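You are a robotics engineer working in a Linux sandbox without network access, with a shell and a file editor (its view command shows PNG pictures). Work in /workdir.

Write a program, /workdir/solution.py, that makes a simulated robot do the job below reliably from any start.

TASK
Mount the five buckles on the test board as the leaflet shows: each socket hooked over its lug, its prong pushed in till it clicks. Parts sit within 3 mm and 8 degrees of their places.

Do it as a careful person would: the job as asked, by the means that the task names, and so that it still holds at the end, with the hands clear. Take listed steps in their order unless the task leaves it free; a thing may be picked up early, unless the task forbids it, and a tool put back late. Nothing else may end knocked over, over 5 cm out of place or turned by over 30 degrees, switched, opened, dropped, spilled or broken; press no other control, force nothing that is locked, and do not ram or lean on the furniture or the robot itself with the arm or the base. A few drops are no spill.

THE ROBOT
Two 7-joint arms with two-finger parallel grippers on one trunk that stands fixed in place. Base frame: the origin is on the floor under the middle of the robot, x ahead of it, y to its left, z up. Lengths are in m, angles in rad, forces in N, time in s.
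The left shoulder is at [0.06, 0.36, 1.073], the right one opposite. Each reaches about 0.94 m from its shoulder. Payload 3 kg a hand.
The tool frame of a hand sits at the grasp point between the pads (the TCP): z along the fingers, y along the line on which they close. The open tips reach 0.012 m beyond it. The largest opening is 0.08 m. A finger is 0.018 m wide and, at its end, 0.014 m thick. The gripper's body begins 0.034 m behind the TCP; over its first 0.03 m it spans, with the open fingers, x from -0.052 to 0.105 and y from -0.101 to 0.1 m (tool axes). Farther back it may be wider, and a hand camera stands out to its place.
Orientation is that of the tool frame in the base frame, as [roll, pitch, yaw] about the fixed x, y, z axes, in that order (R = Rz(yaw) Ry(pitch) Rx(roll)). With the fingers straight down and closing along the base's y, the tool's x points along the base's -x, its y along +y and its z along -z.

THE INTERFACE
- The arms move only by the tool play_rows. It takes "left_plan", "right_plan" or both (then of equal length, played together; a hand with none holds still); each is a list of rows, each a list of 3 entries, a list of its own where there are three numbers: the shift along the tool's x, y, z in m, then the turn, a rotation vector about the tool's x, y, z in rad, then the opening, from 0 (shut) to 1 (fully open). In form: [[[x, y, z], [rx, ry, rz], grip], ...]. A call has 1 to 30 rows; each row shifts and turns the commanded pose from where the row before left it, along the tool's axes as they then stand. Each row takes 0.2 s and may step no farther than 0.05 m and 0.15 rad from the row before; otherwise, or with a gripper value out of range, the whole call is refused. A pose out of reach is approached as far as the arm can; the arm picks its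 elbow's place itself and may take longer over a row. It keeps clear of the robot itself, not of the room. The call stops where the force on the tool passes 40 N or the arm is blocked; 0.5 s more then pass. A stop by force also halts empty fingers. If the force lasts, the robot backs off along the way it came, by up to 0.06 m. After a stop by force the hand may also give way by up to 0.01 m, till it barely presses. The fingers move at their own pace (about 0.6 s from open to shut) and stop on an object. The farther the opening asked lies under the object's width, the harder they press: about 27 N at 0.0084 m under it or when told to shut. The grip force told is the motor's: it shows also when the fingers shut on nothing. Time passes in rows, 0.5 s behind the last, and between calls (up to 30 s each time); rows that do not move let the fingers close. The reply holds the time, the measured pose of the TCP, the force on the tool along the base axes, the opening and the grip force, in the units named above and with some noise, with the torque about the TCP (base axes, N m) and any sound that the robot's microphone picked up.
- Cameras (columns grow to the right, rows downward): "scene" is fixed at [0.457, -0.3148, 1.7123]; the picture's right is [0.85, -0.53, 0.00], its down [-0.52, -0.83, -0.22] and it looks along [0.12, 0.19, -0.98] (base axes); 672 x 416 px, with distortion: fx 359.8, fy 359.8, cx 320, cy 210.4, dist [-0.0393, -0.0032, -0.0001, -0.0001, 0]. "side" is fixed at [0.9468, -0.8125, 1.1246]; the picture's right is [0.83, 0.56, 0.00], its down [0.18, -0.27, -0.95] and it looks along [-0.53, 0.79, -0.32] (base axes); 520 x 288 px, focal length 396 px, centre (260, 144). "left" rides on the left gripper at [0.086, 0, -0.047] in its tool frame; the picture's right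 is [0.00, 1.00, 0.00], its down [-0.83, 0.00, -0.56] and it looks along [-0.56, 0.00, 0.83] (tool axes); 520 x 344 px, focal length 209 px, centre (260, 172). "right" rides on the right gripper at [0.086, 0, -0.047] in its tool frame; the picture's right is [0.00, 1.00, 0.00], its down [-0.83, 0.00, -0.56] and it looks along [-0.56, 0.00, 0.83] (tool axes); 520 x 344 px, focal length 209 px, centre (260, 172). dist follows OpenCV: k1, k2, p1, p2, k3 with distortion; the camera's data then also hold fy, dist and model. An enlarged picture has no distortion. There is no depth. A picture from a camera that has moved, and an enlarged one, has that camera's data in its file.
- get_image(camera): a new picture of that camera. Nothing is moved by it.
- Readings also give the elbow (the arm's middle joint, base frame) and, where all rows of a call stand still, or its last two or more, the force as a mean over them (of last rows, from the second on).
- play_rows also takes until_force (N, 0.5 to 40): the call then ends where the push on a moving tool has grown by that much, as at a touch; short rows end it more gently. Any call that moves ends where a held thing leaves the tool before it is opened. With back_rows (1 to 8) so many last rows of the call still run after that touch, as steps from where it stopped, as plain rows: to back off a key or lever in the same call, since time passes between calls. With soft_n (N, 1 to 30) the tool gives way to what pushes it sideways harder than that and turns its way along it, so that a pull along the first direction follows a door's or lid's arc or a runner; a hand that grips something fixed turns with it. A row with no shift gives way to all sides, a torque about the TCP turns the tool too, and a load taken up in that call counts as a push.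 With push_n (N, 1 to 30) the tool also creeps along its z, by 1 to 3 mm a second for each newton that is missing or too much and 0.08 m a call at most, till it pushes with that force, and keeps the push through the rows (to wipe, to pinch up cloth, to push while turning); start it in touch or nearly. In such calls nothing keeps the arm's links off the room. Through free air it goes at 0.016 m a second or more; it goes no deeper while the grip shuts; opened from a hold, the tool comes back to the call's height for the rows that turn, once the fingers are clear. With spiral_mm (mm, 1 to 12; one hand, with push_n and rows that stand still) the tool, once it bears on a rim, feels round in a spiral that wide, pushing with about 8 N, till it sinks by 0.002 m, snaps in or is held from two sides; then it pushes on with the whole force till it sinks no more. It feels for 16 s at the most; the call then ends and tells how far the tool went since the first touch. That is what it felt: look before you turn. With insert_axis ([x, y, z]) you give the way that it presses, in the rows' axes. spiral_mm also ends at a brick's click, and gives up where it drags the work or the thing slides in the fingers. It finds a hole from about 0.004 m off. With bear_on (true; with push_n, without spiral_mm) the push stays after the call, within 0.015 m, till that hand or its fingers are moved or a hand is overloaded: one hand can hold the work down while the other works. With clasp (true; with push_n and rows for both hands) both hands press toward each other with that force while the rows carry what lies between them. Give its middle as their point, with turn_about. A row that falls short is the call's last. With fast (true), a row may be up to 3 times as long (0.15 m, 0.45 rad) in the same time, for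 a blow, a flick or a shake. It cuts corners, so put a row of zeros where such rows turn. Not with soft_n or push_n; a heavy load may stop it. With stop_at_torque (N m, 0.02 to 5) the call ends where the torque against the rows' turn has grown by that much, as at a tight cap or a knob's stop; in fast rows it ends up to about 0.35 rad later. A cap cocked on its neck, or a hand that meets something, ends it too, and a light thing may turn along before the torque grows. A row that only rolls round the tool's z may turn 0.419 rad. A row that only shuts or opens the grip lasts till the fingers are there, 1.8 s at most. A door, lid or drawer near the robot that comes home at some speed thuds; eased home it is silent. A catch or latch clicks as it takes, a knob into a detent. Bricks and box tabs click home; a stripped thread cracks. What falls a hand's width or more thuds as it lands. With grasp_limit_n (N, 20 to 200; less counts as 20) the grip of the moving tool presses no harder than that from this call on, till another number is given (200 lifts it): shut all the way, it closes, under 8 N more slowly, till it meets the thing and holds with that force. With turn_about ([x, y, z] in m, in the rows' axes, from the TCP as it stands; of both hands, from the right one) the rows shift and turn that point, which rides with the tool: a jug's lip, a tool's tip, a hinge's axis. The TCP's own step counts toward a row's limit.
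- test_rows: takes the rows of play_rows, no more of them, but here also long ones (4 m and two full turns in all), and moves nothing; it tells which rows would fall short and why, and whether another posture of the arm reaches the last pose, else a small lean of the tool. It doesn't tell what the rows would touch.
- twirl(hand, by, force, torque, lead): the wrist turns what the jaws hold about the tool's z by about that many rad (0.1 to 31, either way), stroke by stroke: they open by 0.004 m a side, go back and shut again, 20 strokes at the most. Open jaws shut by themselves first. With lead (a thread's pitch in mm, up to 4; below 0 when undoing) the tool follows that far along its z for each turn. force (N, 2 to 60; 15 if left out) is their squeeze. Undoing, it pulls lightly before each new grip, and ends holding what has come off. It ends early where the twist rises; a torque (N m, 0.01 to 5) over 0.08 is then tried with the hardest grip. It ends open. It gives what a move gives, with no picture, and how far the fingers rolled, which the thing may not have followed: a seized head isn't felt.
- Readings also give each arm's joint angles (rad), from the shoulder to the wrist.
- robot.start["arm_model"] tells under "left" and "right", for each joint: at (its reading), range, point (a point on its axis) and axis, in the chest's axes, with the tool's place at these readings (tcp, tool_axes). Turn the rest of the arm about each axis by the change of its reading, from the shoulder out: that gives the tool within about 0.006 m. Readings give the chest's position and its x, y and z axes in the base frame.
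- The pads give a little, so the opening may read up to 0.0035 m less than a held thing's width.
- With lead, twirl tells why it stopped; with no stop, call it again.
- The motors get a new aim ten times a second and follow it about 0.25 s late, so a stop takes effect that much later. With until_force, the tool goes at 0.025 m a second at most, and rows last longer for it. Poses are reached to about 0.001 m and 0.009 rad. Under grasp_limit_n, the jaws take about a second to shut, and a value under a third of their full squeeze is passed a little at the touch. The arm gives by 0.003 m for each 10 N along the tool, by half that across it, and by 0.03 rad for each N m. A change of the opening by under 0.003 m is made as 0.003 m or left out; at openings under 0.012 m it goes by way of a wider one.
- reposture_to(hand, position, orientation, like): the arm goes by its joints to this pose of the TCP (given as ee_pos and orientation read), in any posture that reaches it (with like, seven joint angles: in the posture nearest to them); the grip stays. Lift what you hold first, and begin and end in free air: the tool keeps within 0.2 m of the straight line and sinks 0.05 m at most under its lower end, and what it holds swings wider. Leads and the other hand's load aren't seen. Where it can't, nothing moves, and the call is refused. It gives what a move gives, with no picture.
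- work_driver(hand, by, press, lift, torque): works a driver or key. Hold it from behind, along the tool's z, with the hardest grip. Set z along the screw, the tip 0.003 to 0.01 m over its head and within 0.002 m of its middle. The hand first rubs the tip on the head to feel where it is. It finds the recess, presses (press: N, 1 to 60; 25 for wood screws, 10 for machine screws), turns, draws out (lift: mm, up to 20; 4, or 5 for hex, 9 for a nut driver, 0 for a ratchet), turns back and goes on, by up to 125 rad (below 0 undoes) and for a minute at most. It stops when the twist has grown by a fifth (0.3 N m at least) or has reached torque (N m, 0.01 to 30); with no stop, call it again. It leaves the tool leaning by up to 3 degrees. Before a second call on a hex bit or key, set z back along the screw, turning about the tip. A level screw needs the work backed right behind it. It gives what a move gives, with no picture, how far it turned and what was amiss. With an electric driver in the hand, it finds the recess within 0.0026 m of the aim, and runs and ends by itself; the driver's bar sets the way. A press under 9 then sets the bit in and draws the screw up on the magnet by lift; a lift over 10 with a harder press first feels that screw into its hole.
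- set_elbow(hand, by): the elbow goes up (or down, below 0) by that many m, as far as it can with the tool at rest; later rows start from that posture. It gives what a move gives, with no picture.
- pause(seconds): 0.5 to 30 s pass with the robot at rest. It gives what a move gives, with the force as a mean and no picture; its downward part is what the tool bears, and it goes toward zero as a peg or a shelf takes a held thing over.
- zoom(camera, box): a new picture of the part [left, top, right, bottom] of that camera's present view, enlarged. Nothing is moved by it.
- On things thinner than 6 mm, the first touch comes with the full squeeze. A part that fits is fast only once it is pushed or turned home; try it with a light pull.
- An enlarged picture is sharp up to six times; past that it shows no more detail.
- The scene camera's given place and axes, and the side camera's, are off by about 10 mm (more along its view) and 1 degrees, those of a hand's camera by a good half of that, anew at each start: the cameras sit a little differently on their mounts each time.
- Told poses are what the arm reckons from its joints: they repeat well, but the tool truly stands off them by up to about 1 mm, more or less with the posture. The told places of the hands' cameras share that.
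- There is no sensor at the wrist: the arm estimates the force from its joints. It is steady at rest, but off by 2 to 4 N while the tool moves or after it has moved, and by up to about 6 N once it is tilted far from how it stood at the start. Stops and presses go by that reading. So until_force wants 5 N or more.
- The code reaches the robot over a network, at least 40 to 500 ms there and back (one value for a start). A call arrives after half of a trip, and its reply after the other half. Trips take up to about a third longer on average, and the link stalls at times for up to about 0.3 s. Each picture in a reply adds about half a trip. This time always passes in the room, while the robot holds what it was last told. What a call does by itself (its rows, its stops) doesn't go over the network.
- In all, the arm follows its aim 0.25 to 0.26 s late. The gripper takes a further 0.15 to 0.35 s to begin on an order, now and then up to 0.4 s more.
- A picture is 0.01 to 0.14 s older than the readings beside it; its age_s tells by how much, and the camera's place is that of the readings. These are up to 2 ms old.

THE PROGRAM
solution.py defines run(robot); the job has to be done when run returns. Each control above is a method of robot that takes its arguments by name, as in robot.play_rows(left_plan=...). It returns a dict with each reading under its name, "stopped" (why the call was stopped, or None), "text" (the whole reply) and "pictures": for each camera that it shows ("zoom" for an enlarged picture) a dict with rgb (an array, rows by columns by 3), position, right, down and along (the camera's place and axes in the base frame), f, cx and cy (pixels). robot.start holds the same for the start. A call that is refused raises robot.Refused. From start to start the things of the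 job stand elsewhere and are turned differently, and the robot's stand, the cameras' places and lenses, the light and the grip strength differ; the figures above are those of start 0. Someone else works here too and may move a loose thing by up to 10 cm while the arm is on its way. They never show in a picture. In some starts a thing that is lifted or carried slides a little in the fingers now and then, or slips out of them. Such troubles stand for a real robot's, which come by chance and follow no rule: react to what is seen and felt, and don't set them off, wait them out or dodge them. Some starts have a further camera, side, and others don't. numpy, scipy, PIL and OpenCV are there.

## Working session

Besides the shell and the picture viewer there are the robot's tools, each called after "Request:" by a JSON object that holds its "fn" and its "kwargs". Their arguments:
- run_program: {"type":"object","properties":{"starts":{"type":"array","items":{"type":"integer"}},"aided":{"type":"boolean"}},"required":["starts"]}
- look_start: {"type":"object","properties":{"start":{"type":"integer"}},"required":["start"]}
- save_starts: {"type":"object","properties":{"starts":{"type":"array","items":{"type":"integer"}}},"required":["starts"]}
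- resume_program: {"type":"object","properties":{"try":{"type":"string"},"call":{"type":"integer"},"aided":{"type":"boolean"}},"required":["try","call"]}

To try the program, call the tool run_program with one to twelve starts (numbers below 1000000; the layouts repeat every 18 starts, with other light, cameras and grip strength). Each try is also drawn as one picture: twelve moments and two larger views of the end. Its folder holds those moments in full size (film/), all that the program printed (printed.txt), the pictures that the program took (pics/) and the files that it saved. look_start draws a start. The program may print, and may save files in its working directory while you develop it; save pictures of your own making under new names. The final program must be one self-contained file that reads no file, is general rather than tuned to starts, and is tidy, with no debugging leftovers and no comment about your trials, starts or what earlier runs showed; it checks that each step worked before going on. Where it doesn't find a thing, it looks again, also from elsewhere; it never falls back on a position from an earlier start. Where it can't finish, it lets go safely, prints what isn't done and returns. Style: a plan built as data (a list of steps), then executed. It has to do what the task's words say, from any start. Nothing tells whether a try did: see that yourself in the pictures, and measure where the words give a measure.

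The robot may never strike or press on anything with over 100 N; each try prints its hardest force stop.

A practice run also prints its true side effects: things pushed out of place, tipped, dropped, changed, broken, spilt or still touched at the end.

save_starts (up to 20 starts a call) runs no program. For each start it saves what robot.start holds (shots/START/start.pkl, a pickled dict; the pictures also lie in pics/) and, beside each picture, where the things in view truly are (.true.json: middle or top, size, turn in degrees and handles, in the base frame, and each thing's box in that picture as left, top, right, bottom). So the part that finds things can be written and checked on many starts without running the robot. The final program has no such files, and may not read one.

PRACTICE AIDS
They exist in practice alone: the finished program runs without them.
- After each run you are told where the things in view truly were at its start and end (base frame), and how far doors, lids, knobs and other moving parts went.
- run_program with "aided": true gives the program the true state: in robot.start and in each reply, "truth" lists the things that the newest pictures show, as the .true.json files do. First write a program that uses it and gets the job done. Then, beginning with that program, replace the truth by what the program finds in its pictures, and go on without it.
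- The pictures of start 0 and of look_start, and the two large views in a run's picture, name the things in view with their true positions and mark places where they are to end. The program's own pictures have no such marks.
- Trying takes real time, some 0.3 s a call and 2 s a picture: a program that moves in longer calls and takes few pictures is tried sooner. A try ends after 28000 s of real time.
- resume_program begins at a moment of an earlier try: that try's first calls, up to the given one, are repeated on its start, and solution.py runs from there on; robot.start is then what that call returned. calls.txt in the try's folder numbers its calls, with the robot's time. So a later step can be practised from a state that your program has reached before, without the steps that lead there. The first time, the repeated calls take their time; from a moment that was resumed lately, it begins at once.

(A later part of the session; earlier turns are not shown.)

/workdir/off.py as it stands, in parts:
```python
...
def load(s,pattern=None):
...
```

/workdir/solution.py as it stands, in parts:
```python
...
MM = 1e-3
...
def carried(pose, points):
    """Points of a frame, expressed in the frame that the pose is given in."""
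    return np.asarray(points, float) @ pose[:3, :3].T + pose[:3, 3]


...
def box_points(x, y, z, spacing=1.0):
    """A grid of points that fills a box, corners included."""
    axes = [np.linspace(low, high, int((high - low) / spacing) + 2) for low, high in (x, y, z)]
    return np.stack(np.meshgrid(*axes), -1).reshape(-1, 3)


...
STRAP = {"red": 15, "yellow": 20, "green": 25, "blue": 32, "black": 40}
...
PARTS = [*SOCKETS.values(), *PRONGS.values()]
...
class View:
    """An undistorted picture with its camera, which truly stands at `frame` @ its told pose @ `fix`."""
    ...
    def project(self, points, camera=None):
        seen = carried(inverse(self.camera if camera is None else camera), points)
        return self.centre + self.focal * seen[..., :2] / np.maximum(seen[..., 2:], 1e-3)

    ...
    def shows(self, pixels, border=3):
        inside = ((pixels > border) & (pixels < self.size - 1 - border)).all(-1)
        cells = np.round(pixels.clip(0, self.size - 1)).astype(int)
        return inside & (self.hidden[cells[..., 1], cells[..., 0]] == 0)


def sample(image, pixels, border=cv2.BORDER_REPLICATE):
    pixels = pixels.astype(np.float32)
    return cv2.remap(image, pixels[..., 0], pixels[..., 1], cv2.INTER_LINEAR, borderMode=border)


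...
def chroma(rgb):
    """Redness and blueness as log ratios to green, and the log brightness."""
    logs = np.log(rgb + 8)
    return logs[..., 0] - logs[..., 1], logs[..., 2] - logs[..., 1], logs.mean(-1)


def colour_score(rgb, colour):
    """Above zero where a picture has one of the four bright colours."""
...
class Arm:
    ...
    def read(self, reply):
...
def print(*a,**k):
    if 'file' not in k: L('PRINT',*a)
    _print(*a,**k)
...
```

```bash
cd /workdir && sed -n 1,36p runs/032_start6/log.txt | grep anyhow | cut -c1-200; echo; sed -n 530,632p runs/032_start6/log.txt | grep -v "  Q " | cut -c1-200; cat mont.py
```

```text
  34.7 #23   anyhow red socket [-209.9, -190.7, -16.0, 0.0, -0.0, -5.8] 0.94 ov 1
  34.7 #23   anyhow red prong [-220.2, -179.4, -16.0, -0.0, -0.0, 84.3] 0.22 ov 2
  34.7 #24   anyhow red prong [103.8, -168.2, -16.0, 0.0, -0.0, 11.0] 0.97 ov 3
  34.7 #25   anyhow yellow socket [-132.3, -165.4, -16.0, 0.0, -0.0, -19.6] 0.91 ov 4
  34.7 #25   anyhow yellow prong [-120.0, -143.7, -16.0, 0.0, -0.0, 157.7] 0.23 ov 5
  34.7 #26   anyhow yellow prong [42.2, -139.3, -16.0, 0.0, -0.0, 9.5] 0.89 ov 6
  34.7 #27   anyhow green socket [189.4, -158.2, -16.0, 0.0, -0.0, 10.6] 0.50 ov 7
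  34.7 #27   anyhow green prong [187.4, -147.2, -16.0, 0.0, -0.0, 10.7] 0.98 ov 8
  34.7 #28   anyhow green socket [-200.2, 52.5, -16.0, -0.0, -0.0, -14.5] 0.86 ov 9
  34.7 #29   anyhow blue socket [-43.1, -186.6, -16.0, 0.0, 0.0, -22.1] 0.84 ov 10
  34.7 #29   anyhow blue prong [-27.6, -158.1, -16.0, -0.0, -0.0, 155.4] 0.19 ov 11
  34.7 #30   anyhow blue prong [210.6, 53.9, -16.0, -0.0, -0.0, 4.6] 0.99 ov 12
  34.7 #31   anyhow black socket [254.3, -43.4, -16.0, 0.0, 0.0, 94.3] 0.41 ov 13
  34.7 #31   anyhow black prong [230.3, -46.2, -16.0, -0.0, -0.0, 4.3] 0.92 ov 14
  34.7 #32   anyhow black socket [-237.6, -33.5, -16.0, 0.0, -0.0, -29.8] 0.81 ov 15

 818.9 #631    route right [(-129, 15, 94), (-129, 15, 94), (-128, 20, 94), (-128, 20, 94)]
 820.7 #633   lying buckle moved [-0.3, 0.2, 0.0, 0.0, -0.0, -0.1] at [-128.8, 28.0, 0.0, 0.0, -0.0, -0.1] 0.97 ov 157
 820.7 #633 STEP ('black prong', 'lay it before its socket', 0)
 820.7 #633   GRIP black prong ('right', 'hold', [0.0, -13.0, 15.5, 0.0, 0.0, 0.0], 'jaws 57', 'slack 151', False) 0.0s
 820.7 #633    route right [(-128, 20, 94), (-128, 20, 94), (231, -59, 94), (231, -59, 94)]
 825.8 #636   lying black prong moved [-0.9, 1.2, 0.0, 0.0, -0.0, 0.0] at [229.4, -45.0, -16.0, -0.0, -0.0, 4.4] 0.91 ov 158
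 829.1 #638    lower left 0.3 off [0.6 0.2] F [-1.2  1.5  1.3] False
 830.6 #639    jaws 0.0 -> 47.6
 835.1 #642    jaws 59.6 -> 59.4
 835.1 #642 DROP black prong edge [168. -40.  38.]
 836.9 #644 PRINT black prong, lay it before its socket: dropped on purpose
 838.9 #646 STEP ('black prong', 'lay it before its socket', 1)
 838.9 #646 SURVEY
 843.8 #650   anyhow blue prong [210.3, 53.8, -16.0, -0.0, -0.0, 4.6] 0.99 ov 160
 843.8 #651   anyhow black prong [178.3, -31.2, -16.0, -0.0, 0.0, 10.7] 0.35 ov 161
 852.3 #658   anyhow black prong [34.8, 59.3, 0.0, 0.0, 0.0, -86.2] 0.14 ov 162
 856.8 #662   anyhow black prong [183.3, -34.8, -16.0, -0.0, 0.0, 25.3] 0.39 ov 163
 861.0 #666   anyhow black prong [559.8, -172.8, -16.0, 0.0, 0.0, 3.8] 0.13 ov 164
 861.0 #667   anyhow black prong [509.9, 5.6, -16.0, -0.0, 0.0, 179.7] 0.19 ov 165
 861.0 #668   anyhow black prong [177.5, -32.8, -16.0, 0.0, 0.0, 17.1] 0.53 ov 166
 861.0 #669   anyhow black prong [209.9, 54.7, -16.0, 0.0, 0.0, 4.7] 0.55 ov 167
 861.0 #670   anyhow black prong [557.8, 118.4, -16.0, 0.0, -0.0, 89.2] 0.15 ov 168
 867.0 #674   anyhow black prong [488.5, -34.0, -16.0, 0.0, -0.0, -89.7] 0.22 ov 169
 867.0 #675   anyhow black prong [177.6, -28.3, -16.0, -0.0, -0.0, 6.3] 0.43 ov 170
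 871.0 #679   anyhow black prong [733.6, -12.3, -16.0, -0.0, -0.0, 93.8] 0.11 ov 171
 871.0 #680   anyhow black prong [564.0, 30.5, -16.0, -0.0, 0.0, -180.0] 0.19 ov 172
 871.0 #681   anyhow black prong [173.8, -30.6, -16.0, -0.0, 0.0, 11.0] 0.47 ov 173
 871.0 #682   anyhow black prong [554.1, 121.9, -16.0, -0.0, -0.0, 94.6] 0.13 ov 174
 871.0 #683   anyhow black prong [210.3, 55.2, -16.0, 0.0, -0.0, 4.4] 0.55 ov 175
 877.3 #687   anyhow black prong [489.8, -13.5, -16.0, 0.0, 0.0, -90.0] 0.16 ov 176
 877.3 #688   anyhow black prong [178.0, -32.1, -16.0, 0.0, 0.0, 14.6] 0.38 ov 177
 877.3 #689   anyhow black prong [210.3, 54.1, -16.0, 0.0, -0.0, 4.4] 0.51 ov 178
 882.2 #693   anyhow black prong [209.5, 54.5, -16.0, -0.0, 0.0, 4.4] 0.42 ov 179
 882.2 #694   anyhow black prong [240.9, 392.7, -16.0, 0.0, -0.0, -4.5] 0.12 ov 180
 887.3 #698   anyhow black prong [-323.6, -39.4, -16.0, 0.0, 0.0, -54.8] 0.16 ov 181
 887.3 #699   anyhow black prong [-308.1, 151.1, -16.0, 0.0, -0.0, 90.0] 0.08 ov 182
 891.6 #703   anyhow black prong [176.7, -35.8, -16.0, 0.0, 0.0, 19.1] 0.26 ov 183
 891.6 #704   anyhow black prong [213.1, 53.3, -16.0, 0.0, -0.0, 4.5] 0.55 ov 184
 891.6 #705   anyhow black prong [-347.6, 45.1, -16.0, -0.0, -0.0, -89.6] 0.12 ov 185
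 891.6 #705 survey missing []
 891.6 #705 STEP ('black prong', 'get it to lie flat', 0)
 891.6 #705   STROKE black prong ([158.5, 31.0, 15.0], [226.1, 70.3, 15.0]) at [210.3, 55.2, -16.0, 0.0, -0.0, 4.4]
 891.6 #705    route right [(-167, -44, 330), (-167, -44, 330), (158, 31, 330), (158, 31, 330)]
 903.9 #708    lower left -0.1 off [0.4 0.3] F [-1.1  0.2  2.3] False
 910.5 #710 STEP ('black prong', 'lay it before its socket', 2)
 910.5 #710 SURVEY
 916.6 #714   anyhow blue prong [210.5, 53.8, -16.0, -0.0, 0.0, 4.6] 0.97 ov 186
 916.6 #715   anyhow black prong [178.5, -31.4, -16.0, -0.0, 0.0, 10.8] 0.35 ov 187
 925.1 #722   anyhow black prong [57.1, 34.5, -0.0, -0.0, 0.0, 92.2] 0.15 ov 188
 929.9 #726   anyhow black prong [182.8, -34.9, -16.0, -0.0, 0.0, 25.2] 0.35 ov 189
 929.9 #727   anyhow black prong [213.8, 54.0, -16.0, 0.0, -0.0, 4.6] 0.54 ov 190
 934.8 #731   anyhow black prong [560.7, -172.8, -16.0, 0.0, -0.0, 3.8] 0.12 ov 191
 934.8 #732   anyhow black prong [509.5, 9.8, -16.0, -0.0, -0.0, 179.8] 0.15 ov 192
 934.8 #733   anyhow black prong [177.4, -32.9, -16.0, 0.0, 0.0, 17.0] 0.53 ov 193
 934.8 #734   anyhow black prong [209.7, 54.5, -16.0, 0.0, 0.0, 4.7] 0.54 ov 194
 934.8 #735   anyhow black prong [557.4, 118.3, -16.0, -0.0, 0.0, 89.3] 0.13 ov 195
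 940.8 #739   anyhow black prong [488.5, -33.8, -16.0, 0.0, -0.0, -89.6] 0.21 ov 196
 940.8 #740   anyhow black prong [179.2, -27.9, -16.0, -0.0, 0.0, 6.4] 0.43 ov 197
 944.7 #744   anyhow black prong [735.2, -10.4, -16.0, -0.0, 0.0, 99.4] 0.12 ov 198
 944.7 #745   anyhow black prong [567.2, 30.1, -16.0, 0.0, -0.0, 179.9] 0.15 ov 199
 944.7 #746   anyhow black prong [174.2, -30.8, -16.0, 0.0, -0.0, 11.1] 0.45 ov 200
 944.7 #747   anyhow black prong [542.0, 120.1, -16.0, -0.0, -0.0, -91.0] 0.12 ov 201
 950.5 #751   anyhow black prong [487.7, 6.2, -16.0, 0.0, -0.0, -179.8] 0.17 ov 202
 950.5 #752   anyhow black prong [177.9, -32.2, -16.0, 0.0, 0.0, 14.7] 0.37 ov 203
 954.8 #756   anyhow black prong [209.3, 54.5, -16.0, -0.0, 0.0, 4.4] 0.45 ov 204
 954.8 #757   anyhow black prong [242.2, 393.5, -16.0, 0.0, -0.0, -0.9] 0.13 ov 205
 959.8 #761   anyhow black prong [-317.5, -36.2, -16.0, -0.0, -0.0, -56.1] 0.14 ov 206
 959.8 #762   anyhow black prong [-308.4, 151.9, -16.0, 0.0, 0.0, 90.0] 0.10 ov 207
 964.1 #766   anyhow black prong [177.3, -35.6, -16.0, 0.0, 0.0, 19.0] 0.28 ov 208
 964.1 #767   anyhow black prong [-302.8, 41.6, -16.0, 0.0, -0.0, 89.9] 0.10 ov 209
 964.1 #767 survey missing []
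 964.1 #767 STEP ('black prong', 'get it to lie flat', 1)
 964.1 #767   STROKE black prong ([224.8, 2.8, 12.0], [204.3, 78.3, 12.0]) at [209.7, 54.5, -16.0, 0.0, 0.0, 4.7]
 964.1 #767    route right [(-168, -44, 331), (-168, -44, 331), (225, 3, 331), (225, 3, 331)]
 976.3 #770    lower left -0.0 off [-0.4 -0.1] F [-1.6  2.   1.5] False
import sys
from PIL import Image
def mont(files,out,cols=2,scale=1):
    ims=[Image.open(f).convert('RGB') if isinstance(f,str) else Image.fromarray(f) for f in files]
    ims=[i.resize((int(i.width*scale),int(i.height*scale)),Image.LANCZOS) for i in ims]
    w=max(i.width for i in ims);h=max(i.height for i in ims)
    rows=(len(ims)+cols-1)//cols
    M=Image.new('RGB',(w*cols,h*rows))
    for k,i in enumerate(ims): M.paste(i,((k%cols)*w,(k//cols)*h))
    M.save(out)
if __name__=='__main__':
    mont(sys.argv[4:],sys.argv[1],int(sys.argv[2]),float(sys.argv[3]))
```

```bash
cd /workdir && grep -n -E "DROP|STROKE|PRINT|STOP" runs/032_start12/log.txt | cut -c1-220 | head -50; sed -n 1,36p runs/032_start12/log.txt | grep anyhow | cut -c1-200
```

```text
48:  81.2 #57 DROP green socket thing [-24.  42.  38.]
49:  83.0 #59 PRINT green socket, hook it over its lug: dropped on purpose
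92: 140.8 #114 PRINT green socket, lay it where the jaws have room: the green socket cannot be got at
132: 197.4 #168   STROKE green socket ([-63.6, 71.3, 31.0], [-21.1, 28.7, 31.0]) at [-14.7, 26.1, -0.0, -0.0, 0.0, 53.0]
203: 316.6 #246 DROP yellow socket edge [-100.  -96.   37.]
204: 318.4 #248 PRINT yellow socket, hook it over its lug: dropped on purpose
310: 494.4 #368 DROP blue socket edge [-14. -94.  38.]
311: 496.3 #370 PRINT blue socket, hook it over its lug: dropped on purpose
355: 574.4 #425 DROP green prong edge [ 80. -89.  38.]
356: 576.3 #427 PRINT green prong, lay it before its socket: dropped on purpose
386: 629.3 #476   STROKE green prong ([115.1, -54.4, 15.0], [68.8, -100.8, 15.0]) at [79.1, -91.4, -16.0, 0.0, -0.0, 7.6]
453: 741.3 #550 DROP yellow prong edge [ -4. -87.  38.]
454: 743.2 #552 PRINT yellow prong, lay it before its socket: dropped on purpose
482: 793.9 #599   STROKE yellow prong ([9.2, -50.5, 15.0], [39.9, -103.7, 15.0]) at [33.1, -91.6, -16.0, 0.0, -0.0, 20.4]
550: 906.3 #674 DROP red prong edge [ 32. -84.  38.]
551: 908.1 #676 PRINT red prong, lay it before its socket: dropped on purpose
613:1007.0 #745 DROP black prong edge [173. -40.  38.]
614:1008.7 #747 PRINT black prong, lay it before its socket: dropped on purpose
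657:1071.2 #809   STROKE black prong ([234.3, -4.7, 12.0], [234.4, 73.5, 12.0]) at [235.5, 49.2, -16.0, 0.0, 0.0, 11.0]
702:1149.3 #873   STROKE black prong ([234.3, -4.7, 12.0], [234.3, 73.5, 12.0]) at [235.4, 49.2, -16.0, 0.0, -0.0, 11.0]
749:1229.1 #939   STROKE black prong ([195.9, 13.7, 12.0], [251.2, 69.0, 12.0]) at [239.1, 50.2, -16.0, 0.0, -0.0, 11.1]
795:1308.2 #1004   STROKE black prong ([195.6, 13.9, 12.0], [251.0, 69.1, 12.0]) at [238.8, 50.3, -16.0, 0.0, -0.0, 11.2]
802:1329.2 #1010 PRINT black prong, lay it before its socket: the right arm fell short
806:1332.1 #1013 PRINT black prong, get it to lie flat: the right arm fell short
850:1393.3 #1076   STROKE black prong ([176.8, 39.6, 12.0], [252.4, 59.8, 12.0]) at [235.4, 49.3, -16.0, 0.0, -0.0, 11.0]
896:1472.0 #1141   STROKE black prong ([177.0, 40.1, 12.0], [252.6, 60.3, 12.0]) at [235.6, 49.8, -16.0, 0.0, 0.0, 11.1]
943:1550.8 #1207   STROKE black prong ([173.1, 39.4, 12.0], [248.6, 59.6, 12.0]) at [231.6, 49.1, -16.0, 0.0, -0.0, 11.0]
990:1632.1 #1273   STROKE black prong ([172.7, 39.3, 12.0], [248.3, 59.5, 12.0]) at [231.3, 49.0, -16.0, 0.0, -0.0, 11.1]
1038:1712.5 #1338 PRINT blue prong, lay it before its socket: the blue prong cannot be got at
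1083:1773.7 #1400 PRINT blue prong, lay it before its socket: the blue prong cannot be got at
1126:1834.6 #1462   STROKE blue prong ([249.3, -0.0, 12.0], [230.9, 69.0, 12.0]) at [235.7, 50.0, -16.0, 0.0, 0.0, 11.1]
1173:1913.8 #1526 PRINT blue prong, lay it before its socket: the blue prong cannot be got at
1216:1972.7 #1586 PRINT blue prong, lay it before its socket: the blue prong cannot be got at
1259:2032.2 #1648   STROKE blue prong ([187.7, 25.1, 12.0], [249.6, 60.8, 12.0]) at [235.9, 49.5, -16.0, -0.0, -0.0, 11.0]
1307:2109.3 #1713 PRINT blue prong, lay it before its socket: the blue prong cannot be got at
1364:2178.7 #1782   STROKE black prong ([181.4, 40.8, 12.0], [256.9, 61.0, 12.0]) at [239.9, 50.6, -16.0, 0.0, 0.0, 11.1]
1413:2254.4 #1850   STROKE black prong ([173.0, 39.3, 12.0], [248.5, 59.5, 12.0]) at [231.5, 49.0, -16.0, -0.0, -0.0, 11.0]
1459:2334.6 #1915   STROKE black prong ([172.7, 39.2, 12.0], [248.3, 59.4, 12.0]) at [231.3, 49.0, -16.0, -0.0, -0.0, 11.0]
1505:2415.2 #1980   STROKE black prong ([177.5, 40.1, 12.0], [253.1, 60.3, 12.0]) at [236.0, 49.8, -16.0, 0.0, -0.0, 11.0]
1553:2495.1 #2047   STROKE black prong ([177.4, 40.0, 12.0], [253.0, 60.2, 12.0]) at [235.9, 49.7, -16.0, 0.0, -0.0, 11.0]
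1597:2572.6 #2110   STROKE black prong ([180.6, 40.8, 12.0], [256.1, 61.0, 12.0]) at [239.1, 50.5, -16.0, 0.0, -0.0, 11.0]
1645:2653.1 #2177   STROKE black prong ([181.2, 40.8, 12.0], [256.8, 61.0, 12.0]) at [239.8, 50.5, -16.0, 0.0, -0.0, 11.1]
1693:2737.7 #2244   STROKE black prong ([177.6, 40.0, 12.0], [253.2, 60.2, 12.0]) at [236.2, 49.7, -16.0, 0.0, -0.0, 11.0]
1742:2822.5 #2312   STROKE black prong ([177.5, 39.9, 12.0], [253.0, 60.1, 12.0]) at [236.0, 49.6, -16.0, 0.0, -0.0, 10.9]
1789:2904.9 #2378   STROKE black prong ([177.4, 40.0, 12.0], [252.9, 60.2, 12.0]) at [235.9, 49.7, -16.0, 0.0, -0.0, 11.0]
1839:2988.1 #2445 PRINT blue prong, lay it before its socket: the blue prong cannot be got at
1885:3054.3 #2510   STROKE blue prong ([182.3, 38.4, 12.0], [251.2, 56.8, 12.0]) at [235.9, 49.5, -16.0, -0.0, 0.0, 11.1]
1936:3138.5 #2578 PRINT blue prong, lay it before its socket: the blue prong cannot be got at
1983:3204.4 #2642 PRINT blue prong, lay it before its socket: the blue prong cannot be got at
2028:3270.0 #2706   STROKE blue prong ([249.4, -0.2, 12.0], [231.0, 68.8, 12.0]) at [235.8, 49.8, -16.0, -0.0, -0.0, 11.1]
  34.6 #23   anyhow red socket [-177.9, -188.5, -16.0, 0.0, -0.0, 18.7] 0.91 ov 1
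  34.6 #23   anyhow red prong [-183.7, -172.9, -16.0, 0.0, 0.0, -164.4] 0.25 ov 2
  34.6 #24   anyhow red prong [137.4, -127.0, -16.0, 0.0, -0.0, 17.4] 0.97 ov 3
  34.6 #25   anyhow yellow socket [76.0, -165.6, -16.0, 0.0, -0.0, 15.8] 0.44 ov 4
  34.6 #25   anyhow yellow prong [72.8, -155.2, -16.0, -0.0, -0.0, 18.0] 0.98 ov 5
  34.6 #26   anyhow yellow socket [-111.3, -148.4, -16.0, 0.0, -0.0, -15.8] 0.96 ov 6
  34.6 #27   anyhow green socket [192.2, -176.3, -16.0, 0.0, 0.0, -89.9] 0.36 ov 7
  34.6 #27   anyhow green prong [208.6, -169.8, -16.0, 0.0, -0.0, 0.5] 0.98 ov 8
  34.6 #28   anyhow blue socket [-35.7, -167.5, -16.0, 0.0, 0.0, 1.5] 0.85 ov 9
  34.6 #28   anyhow blue prong [-36.2, -142.4, -16.0, -0.0, -0.0, -175.6] 0.26 ov 10
  34.6 #29   anyhow blue prong [236.7, 42.3, -16.0, -0.0, 0.0, 11.1] 0.45 ov 11
  34.6 #30   anyhow black socket [240.5, -17.9, -16.0, 0.0, 0.0, 168.3] 0.39 ov 12
  34.6 #30   anyhow black prong [234.5, -47.0, -16.0, -0.0, -0.0, -11.5] 0.88 ov 13
  34.6 #31   anyhow black socket [-204.7, -42.0, -16.0, -0.0, -0.0, 33.2] 0.93 ov 14
  45.2 #35   anyhow green socket [-230.6, 80.4, -16.0, -0.0, -0.0, -16.6] 0.91 ov 15
  54.0 #42   anyhow blue prong [235.3, 49.3, -16.0, 0.0, 0.0, 11.0] 0.96 ov 16
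```

```bash
cd /workdir && R=runs/032_start6 && python3 mont.py /tmp/m.png 3 0.8 $R/ov_159.jpg $R/ov_160.jpg $R/ov_161.jpg $R/ov_166.jpg $R/ov_167.jpg $R/ov_173.jpg
```

```text
(no output)
```

View /tmp/m.png

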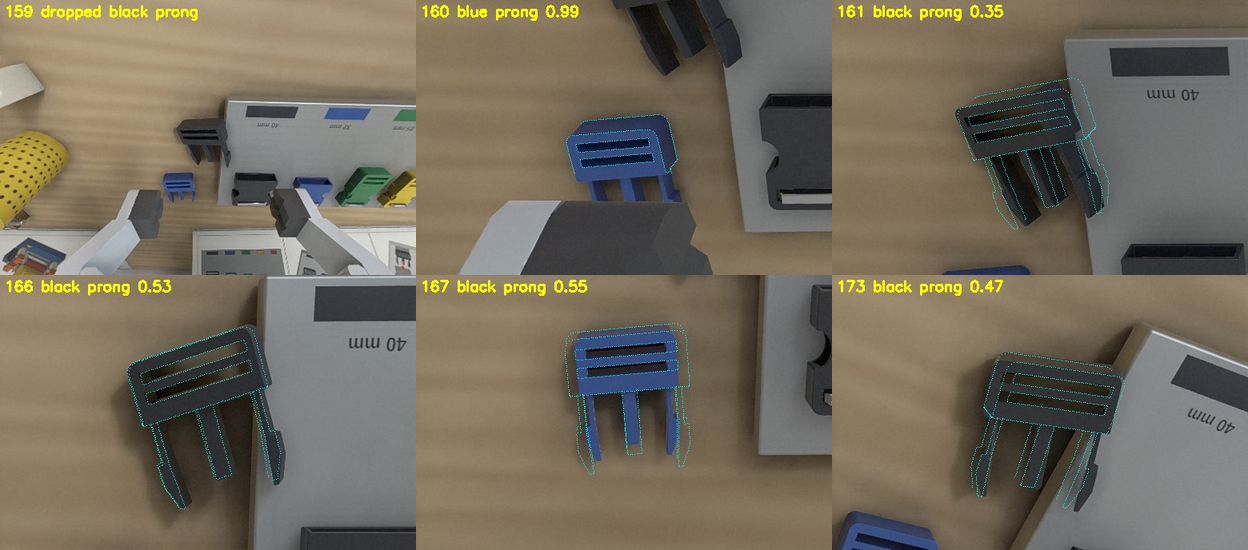

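```bash
cd /workdir && cat > t15.py <<'EOF'
import pickle,glob,sys,numpy as np
exec(open('solution.py').read().split('import pickle,time')[0])
P={p.name:p for p in PARTS}
rows=[]
for f in sorted(glob.glob('runs/0[23][0-9]_start*/fits.pkl')):
    try: K=pickle.load(open(f,'rb'))
    except Exception as e: continue
    for tag,d,name,guess,pose,sup,n in K:
        if tag!='any' or sup<0.45: continue
        v=View.__new__(View); v.__dict__.update(d); v.rgb=v.rgb.astype(np.float32)
        p=P[name]; w=p.size[0]/2-3*MM
        pts=box_points((-w,w),(p.back-9*MM,p.back+9*MM),(p.size[2],p.size[2]),2*MM)
        px=v.project(carried(pose,pts)); px=px[v.shows(px)]
        if len(px)<5: print('none',f,n); continue
        rgb=np.median(sample(v.rgb,px[None])[0],axis=0)
        rows.append((p.colour,sup,[float(colour_score(rgb,c)) for c in('red','yellow','green','blue')],[float(x) for x in chroma(rgb)],f[5:16],n))
for c in STRAP:
    R=[r for r in rows if r[0]==c and r[1]>.7]
    S=np.array([r[2] for r in R]); C=np.array([r[3] for r in R])
    print(c,len(R),'min',S.min(0).round(2),'max',S.max(0).round(2),'chroma',C.min(0).round(2),C.max(0).round(2))
R=[r for r in rows if r[0]=='black' and r[1]<=.7 and max(r[2])>-.12]
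print(len(R)); 
for r in R[::max(1,len(R)//12)]: print(np.round(r[1],2),np.round(r[2],2),r[4:])
EOF
python3 t15.py
```

```text
none runs/021_start17/fits.pkl 143
none runs/021_start17/fits.pkl 155
none runs/021_start17/fits.pkl 165
none runs/021_start17/fits.pkl 188
none runs/021_start17/fits.pkl 211
none runs/021_start17/fits.pkl 234
none runs/021_start17/fits.pkl 278
none runs/021_start17/fits.pkl 289
none runs/021_start17/fits.pkl 300
none runs/021_start17/fits.pkl 322
none runs/021_start17/fits.pkl 333
none runs/021_start17/fits.pkl 355
none runs/021_start17/fits.pkl 367
none runs/021_start17/fits.pkl 401
none runs/021_start17/fits.pkl 412
none runs/021_start17/fits.pkl 424
none runs/021_start17/fits.pkl 434
none runs/021_start17/fits.pkl 470
none runs/021_start17/fits.pkl 480
none runs/021_start17/fits.pkl 492
none runs/031_start25/fits.pkl 9
none runs/031_start25/fits.pkl 39
none runs/031_start25/fits.pkl 69
none runs/031_start25/fits.pkl 108
red 194 min [ 0.27 -0.92 -1.56 -1.3 ] max [ 0.39 -0.73 -1.27 -1.01] chroma [1.03 0.02 3.84] [1.32 0.14 4.62]
yellow 162 min [-1.27  0.17 -0.47 -1.85] max [-0.83  0.33 -0.31 -1.41] chroma [ 0.07 -1.52  4.22] [ 0.23 -1.08  4.89]
green 113 min [-1.3  -0.34  0.34 -0.86] max [-1.08 -0.15  0.52 -0.67] chroma [-0.88 -0.53  3.78] [-0.66 -0.34  4.49]
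blue 286 min [-0.96 -1.4  -0.72  0.18] max [-0.73 -1.19 -0.51  0.39] chroma [-0.54  0.51  3.87] [-0.31  0.72  4.57]
black 173 min [-0.58 -0.83 -0.26 -0.33] max [-0.4  -0.68 -0.13 -0.18] chroma [-0.16 -0.    3.27] [0.02 0.15 4.1 ]
206
0.55 [-0.79 -1.28 -0.6   0.27] ('032_start12', 209)
0.47 [-0.86 -1.35 -0.67  0.34] ('032_start12', 328)
0.47 [-0.88 -1.37 -0.69  0.36] ('032_start12', 474)
0.56 [-0.76 -1.26 -0.58  0.25] ('032_start12', 618)
0.45 [-0.85 -1.35 -0.67  0.34] ('032_start12', 762)
0.51 [-0.8  -1.31 -0.63  0.3 ] ('032_start12', 893)
0.52 [-0.8  -1.31 -0.63  0.3 ] ('032_start12', 1036)
0.54 [-0.8  -1.28 -0.6   0.27] ('032_start6/', 194)
0.54 [-0.79 -1.28 -0.6   0.27] ('032_start6/', 388)
0.54 [-0.78 -1.27 -0.59  0.26] ('032_start6/', 532)
0.54 [-0.79 -1.27 -0.59  0.26] ('032_start6/', 705)
0.52 [-0.79 -1.29 -0.61  0.28] ('032_start6/', 848)
0.54 [-0.78 -1.27 -0.59  0.26] ('032_start6/', 982)
```

```bash
cd /workdir && sed -n 793,812p runs/032_start12/log.txt | cut -c1-220; echo; sed -n 44,135p runs/032_start12/log.txt | grep -v "  Q " | grep -v "0\.[012][0-9] ov" | cut -c1-200
```

```text
1308.2 #1004 survey missing []
1308.2 #1004 STEP ('black prong', 'get it to lie flat', 3)
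1308.2 #1004   STROKE black prong ([195.6, 13.9, 12.0], [251.0, 69.1, 12.0]) at [238.8, 50.3, -16.0, 0.0, -0.0, 11.2]
1308.2 #1004    route right [(-167, -43, 331), (-167, -43, 331), (196, 14, 331), (196, 14, 331)]
1315.4 #1005       Q r [ 0.101  0.888  0.082  1.482 -0.087  0.775 -0.569] elbow [ 0.355 -0.323  1.208] aside -0.013 twist -10 slack 0.091 err 3.3 0.1
1319.8 #1007    lower left -0.3 off [ 0.3 -0.1] F [2.2 0.2 3. ] False
1326.5 #1009 STEP ('black prong', 'lay it before its socket', 5)
1326.5 #1009 SURVEY
1329.2 #1010       Q r [ 0.127  1.091  0.084  0.494 -0.073  1.56  -0.618] elbow [ 0.375 -0.312  1.146] aside -0.001 twist -9 slack 0.000 err 323.9 17.9
1329.2 #1010 PRINT black prong, lay it before its socket: the right arm fell short
1331.2 #1012 STEP ('black prong', 'get it to lie flat', 4)
1331.2 #1012 SURVEY
1332.1 #1013       Q r [ 0.131  1.108  0.079  0.438 -0.07   1.599 -0.621] elbow [ 0.376 -0.312  1.14 ] aside -0.000 twist -9 slack 0.001 err 321.3 17.9
1332.1 #1013 PRINT black prong, get it to lie flat: the right arm fell short
1334.1 #1015 STEP ('black prong', 'get it to lie flat', 5)
1334.1 #1015 SURVEY
1337.7 #1016       Q r [ 0.302  0.003  0.066  2.084 -0.129  1.34  -0.368] elbow [ 0.138 -0.33   1.389] aside -0.001 twist -18 slack 0.222 err 0.5 0.2
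1338.9 #1019   anyhow blue prong [235.8, 45.5, -16.0, 0.0, 0.0, 11.2] 0.50 ov 304
1338.9 #1020   anyhow black prong [186.6, -45.1, -16.0, -0.0, -0.0, -16.0] 0.38 ov 305
1338.9 #1021   anyhow black prong [-303.5, 0.4, -16.0, 0.0, 0.0, -180.0] 0.14 ov 306

  73.9 #54 gripforce 41.8 0.1
  75.6 #54    jaws 0.0 -> 32.5
  81.2 #57    jaws 44.5 -> 44.7
  81.2 #57 DROP green socket thing [-24.  42.  38.]
  83.0 #59 PRINT green socket, hook it over its lug: dropped on purpose
  85.2 #61 STEP ('green socket', 'lay it where the jaws have room', 1)
  85.2 #61 SURVEY
  90.2 #65   anyhow red socket [-178.0, -188.5, -16.0, 0.0, -0.0, 18.6] 0.90 ov 19
  90.2 #66   anyhow red prong [137.4, -126.9, -16.0, 0.0, -0.0, 17.4] 0.99 ov 21
  90.2 #67   anyhow yellow socket [63.9, -172.9, -16.0, -0.0, 0.0, -71.3] 0.41 ov 22
  90.2 #67   anyhow yellow prong [72.8, -155.2, -16.0, -0.0, -0.0, 17.9] 0.98 ov 23
  90.2 #68   anyhow yellow socket [-111.4, -148.3, -16.0, 0.0, -0.0, -15.8] 0.95 ov 24
  90.2 #69   anyhow green socket [208.6, -169.8, -16.0, 0.0, 0.0, -179.4] 0.42 ov 25
  90.2 #69   anyhow green prong [208.7, -169.9, -16.0, 0.0, -0.0, 0.5] 0.98 ov 26
  90.2 #70   anyhow green socket [-16.6, 29.4, -0.0, -0.0, -0.0, 65.4] 0.49 ov 27
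  90.2 #71   anyhow blue socket [-35.8, -167.4, -16.0, 0.0, 0.0, 1.5] 0.90 ov 28
  90.2 #72   anyhow blue prong [236.7, 42.4, -16.0, -0.0, 0.0, 11.2] 0.42 ov 30
  90.2 #73   anyhow black socket [239.6, -22.0, -16.0, 0.0, -0.0, 168.5] 0.47 ov 31
  90.2 #73   anyhow black prong [234.6, -46.9, -16.0, -0.0, -0.0, -11.5] 0.90 ov 32
  90.2 #74   anyhow black socket [-204.8, -41.9, -16.0, -0.0, -0.0, 33.2] 0.91 ov 33
 101.9 #76       UNWIND [ 0.093 -0.164  0.672  2.232  0.091  1.353 -0.077] -> [ 0.75  -0.127  0.037  2.232  0.007  1.351  0.   ] moved 0.4
 103.1 #79   anyhow green socket [-17.2, 22.0, -0.0, -0.0, -0.0, 53.1] 0.60 ov 34
 107.5 #83   anyhow green socket [-17.2, 17.1, -0.0, 0.0, -0.0, 40.0] 0.37 ov 35
 112.3 #87   anyhow green socket [-17.3, 23.3, 0.0, -0.0, -0.0, 54.2] 0.60 ov 36
 112.3 #88   anyhow blue prong [235.1, 49.3, -16.0, -0.0, 0.0, 11.1] 0.97 ov 37
 117.3 #92   anyhow green socket [-17.6, 24.7, -0.0, -0.0, 0.0, 61.1] 0.30 ov 38
 128.1 #102   anyhow green socket [-42.0, 20.8, 0.0, 0.0, -0.0, -36.3] 0.44 ov 39
 132.1 #106   anyhow green socket [-17.9, 24.1, -0.0, -0.0, -0.0, 54.4] 0.39 ov 40
 136.7 #110   anyhow green socket [-18.5, 18.1, 0.0, -0.0, -0.0, 46.5] 0.33 ov 41
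 140.8 #114   anyhow green socket [-14.6, 26.5, -0.0, -0.0, 0.0, 53.1] 0.64 ov 42
 140.8 #114 survey missing []
 140.8 #114 STEP ('green socket', 'lay it where the jaws have room', 2)
 140.8 #114   GRIP green socket None 0.0s
 140.8 #114   SLIDE green socket None 0.2s
 140.8 #114 PRINT green socket, lay it where the jaws have room: the green socket cannot be got at
 144.4 #116 STEP ('green socket', 'get it to lie flat', 0)
 144.4 #116 SURVEY
 147.8 #120   anyhow red socket [-178.0, -188.4, -16.0, 0.0, -0.0, 18.7] 0.91 ov 43
 147.8 #121   anyhow red prong [137.4, -126.9, -16.0, 0.0, -0.0, 17.4] 0.98 ov 45
 147.8 #122   anyhow yellow socket [75.2, -161.8, -16.0, 0.0, 0.0, 17.2] 0.43 ov 46
 147.8 #122   anyhow yellow prong [72.8, -155.1, -16.0, -0.0, -0.0, 18.0] 0.98 ov 47
 147.8 #123   anyhow yellow socket [-111.3, -148.3, -16.0, 0.0, -0.0, -15.7] 0.94 ov 48
 147.8 #124   anyhow green socket [208.6, -169.7, -16.0, 0.0, -0.0, -179.4] 0.43 ov 49
 147.8 #124   anyhow green prong [208.6, -169.7, -16.0, 0.0, -0.0, 0.5] 0.98 ov 50
 147.8 #125   anyhow green socket [-16.5, 29.6, 0.0, -0.0, -0.0, 65.8] 0.46 ov 51
 147.8 #126   anyhow blue socket [-35.8, -167.4, -16.0, 0.0, -0.0, 1.5] 0.92 ov 52
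 147.8 #128   anyhow black socket [240.5, -17.8, -16.0, 0.0, 0.0, 168.3] 0.40 ov 55
 147.8 #128   anyhow black prong [234.5, -46.8, -16.0, -0.0, -0.0, -11.5] 0.89 ov 56
 147.8 #129   anyhow black socket [-204.8, -41.8, -16.0, 0.0, -0.0, 33.2] 0.95 ov 57
 159.5 #133   anyhow green socket [-17.6, 21.8, -0.0, -0.0, -0.0, 52.9] 0.61 ov 58
 164.0 #137   anyhow green socket [-17.2, 16.9, -0.0, 0.0, 0.0, 39.9] 0.36 ov 59
 168.8 #141   anyhow green socket [-17.4, 23.4, 0.0, -0.0, -0.0, 54.8] 0.58 ov 60
 168.8 #142   anyhow blue prong [235.0, 49.3, -16.0, -0.0, 0.0, 11.1] 0.97 ov 61
 184.7 #156   anyhow green socket [-17.8, 24.2, -0.0, 0.0, -0.0, 57.7] 0.34 ov 63
 188.6 #160   anyhow green socket [-46.3, 44.7, 0.0, 0.0, -0.0, -126.1] 0.34 ov 64
 193.3 #164   anyhow green socket [-19.3, 17.2, 0.0, -0.0, 0.0, 45.4] 0.34 ov 65
 197.4 #168   anyhow green socket [-14.7, 26.1, -0.0, -0.0, 0.0, 53.0] 0.61 ov 66
 197.4 #168 survey missing []
 197.4 #168 STEP ('green socket', 'get it to lie flat', 1)
 197.4 #168   STROKE green socket ([-63.6, 71.3, 31.0], [-21.1, 28.7, 31.0]) at [-14.7, 26.1, -0.0, -0.0, 0.0, 53.0]
 197.4 #168    route right [(-168, -44, 330), (-168, -44, 330), (-64, 71, 330), (-64, 71, 330)]
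 207.6 #171    lower left -0.6 off [-0.4  0.1] F [-0.9 -0.2  1.8] False
```

```bash
cd /workdir && sed -n 176,282p runs/032_start6/log.txt | grep -v "  Q " | grep -v "0\.[012][0-9] ov" | cut -c1-200
```

```text
 284.1 #208    jaws 59.6 -> 59.6
 284.1 #208 DROP black socket thing [-25.  15.  39.]
 285.9 #210 PRINT black socket, hook it over its lug: dropped on purpose
 287.8 #212 STEP ('black socket', 'lay it where the jaws have room', 0)
 287.8 #212 SURVEY
 292.5 #216   anyhow red prong [104.1, -168.4, -16.0, 0.0, -0.0, 10.9] 0.98 ov 60
 292.5 #217   anyhow yellow prong [42.5, -139.4, -16.0, 0.0, -0.0, 9.5] 0.89 ov 61
 292.5 #218   anyhow green prong [187.6, -147.4, -16.0, -0.0, -0.0, 10.7] 0.97 ov 62
 292.5 #219   anyhow blue socket [-43.0, -186.6, -16.0, 0.0, 0.0, -22.1] 0.87 ov 63
 292.5 #220   anyhow blue prong [210.9, 53.8, -16.0, -0.0, -0.0, 4.6] 0.99 ov 65
 292.5 #221   anyhow black socket [254.6, -43.6, -16.0, 0.0, 0.0, 94.3] 0.42 ov 66
 292.5 #221   anyhow black prong [230.6, -46.4, -16.0, -0.0, -0.0, 4.3] 0.92 ov 67
 292.5 #222   anyhow black socket [2.4, -8.3, -0.0, 0.0, -0.0, -57.9] 0.84 ov 68
 315.5 #237 survey missing []
 315.5 #237 STEP ('black socket', 'hook it over its lug', 1)
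 315.5 #237   GRIP black socket ('right', 'hold', [0.0, 37.6, 15.5, 0.0, 0.0, 0.0], 'jaws 57', 'slack 209', False) 0.0s
 315.5 #237    route right [(280, -153, 314), (280, -153, 314), (34, 12, 314), (34, 12, 314)]
 321.6 #240   lying black socket moved [-0.6, -0.4, -0.0, 0.0, 0.0, -0.0] at [1.7, -8.0, -0.0, 0.0, -0.0, -57.9] 0.82 ov 69
 324.9 #242    lower left -0.1 off [ 0.5 -0.1] F [-1.7 -0.4  2.8] False
 326.5 #243    jaws 0.0 -> 47.6
 327.8 #244    route right [(34, 11, 48), (34, 11, 48), (116, 50, 48), (116, 50, 48)]
 330.6 #245    STOP stopped in row 12 (right hand): the held thing left the tool; the commanded pose is now the measured one
 330.6 #245 PRINT black socket, hook it over its lug: the right arm was stopped on its way
 333.2 #247 STEP ('black socket', 'get it to lie flat', 0)
 333.2 #247 SURVEY
 338.6 #251   anyhow red prong [103.9, -168.3, -16.0, 0.0, -0.0, 11.0] 0.97 ov 70
 338.6 #252   anyhow yellow prong [42.3, -139.4, -16.0, 0.0, -0.0, 9.4] 0.87 ov 71
 338.6 #253   anyhow green prong [187.5, -147.3, -16.0, 0.0, -0.0, 10.7] 0.98 ov 72
 338.6 #254   anyhow blue socket [-43.0, -186.7, -16.0, 0.0, 0.0, -22.1] 0.88 ov 73
 338.6 #255   anyhow blue prong [210.8, 53.9, -16.0, -0.0, -0.0, 4.6] 0.97 ov 75
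 338.6 #256   anyhow black socket [228.5, -21.0, -16.0, 0.0, -0.0, -175.6] 0.49 ov 76
 338.6 #256   anyhow black prong [230.5, -46.3, -16.0, -0.0, -0.0, 4.3] 0.92 ov 77
 338.6 #257   anyhow black socket [80.1, 38.2, -0.0, -0.0, 0.0, -101.9] 0.40 ov 78
 347.0 #259       UNWIND [ 0.072 -0.356  0.672  2.379  0.188  1.37  -0.171] -> [ 0.642 -0.279  0.14   2.386  0.033  1.347 -0.023] moved 0.5
 355.9 #268   anyhow black socket [125.6, 24.7, -0.0, 0.0, -0.0, 79.8] 0.40 ov 79
 360.0 #274   anyhow black socket [102.4, 5.6, -0.0, 0.0, 0.0, -11.9] 0.37 ov 82
 365.3 #280   anyhow black socket [97.1, 5.5, -0.0, -0.0, 0.0, -10.4] 0.35 ov 85
 369.1 #285   anyhow black socket [566.1, 3.7, -16.0, 0.0, -0.0, 0.1] 0.37 ov 87
 374.4 #292   anyhow black socket [97.4, 9.1, -0.0, 0.0, -0.0, -8.9] 0.40 ov 91
 378.6 #296   anyhow black socket [96.2, 5.9, -0.0, 0.0, 0.0, -10.3] 0.49 ov 92
 388.3 #307   anyhow black socket [211.1, 82.4, -16.0, -0.0, -0.0, -176.2] 0.34 ov 97
 388.3 #309 survey missing []
 388.3 #309 STEP ('black socket', 'get it to lie flat', 1)
 388.3 #309   STROKE black socket ([149.0, 58.0, 31.0], [85.7, 21.2, 31.0]) at [96.2, 5.9, -0.0, 0.0, 0.0, -10.3]
 388.3 #309    route right [(-167, -43, 331), (-167, -43, 331), (149, 58, 331), (149, 58, 331)]
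 400.2 #312    lower left -0.3 off [ 0.7 -0.3] F [-1.6  0.8  2.5] False
 406.5 #314 STEP ('black socket', 'lay it where the jaws have room', 1)
 406.5 #314 SURVEY
 411.4 #318   anyhow red prong [103.8, -168.2, -16.0, 0.0, -0.0, 11.0] 0.98 ov 100
 411.4 #319   anyhow yellow prong [42.2, -139.4, -16.0, 0.0, -0.0, 9.5] 0.82 ov 101
 411.4 #320   anyhow green prong [187.4, -147.2, -16.0, 0.0, -0.0, 10.7] 0.97 ov 102
 411.4 #321   anyhow blue socket [-43.2, -186.6, -16.0, 0.0, 0.0, -22.1] 0.87 ov 103
 411.4 #322   anyhow blue prong [210.7, 54.0, -16.0, -0.0, -0.0, 4.6] 0.99 ov 105
 411.4 #323   anyhow black socket [228.4, -20.9, -16.0, 0.0, 0.0, -175.6] 0.49 ov 106
 411.4 #323   anyhow black prong [230.4, -46.1, -16.0, -0.0, -0.0, 4.3] 0.92 ov 107
 411.4 #324   anyhow black socket [92.9, -1.9, -0.0, 0.0, -0.0, -3.9] 0.92 ov 108
 434.2 #339 survey missing []
 434.2 #339 STEP ('black socket', 'lay it where the jaws have room', 2)
 434.2 #339   GRIP black socket None 0.0s
 434.2 #339   SLIDE black socket ('right', 'hold', [0.0, 24.2, 26.3, 0.0, 0.0, 0.0], 'jaws 0', 'slack 175', [-7.9, -9.1, 0.0, 0.0, -0.0, 0.0]) 0.1s
 434.2 #339    route right [(280, -153, 313), (280, -153, 313), (95, 22, 313), (95, 22, 313)]
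```

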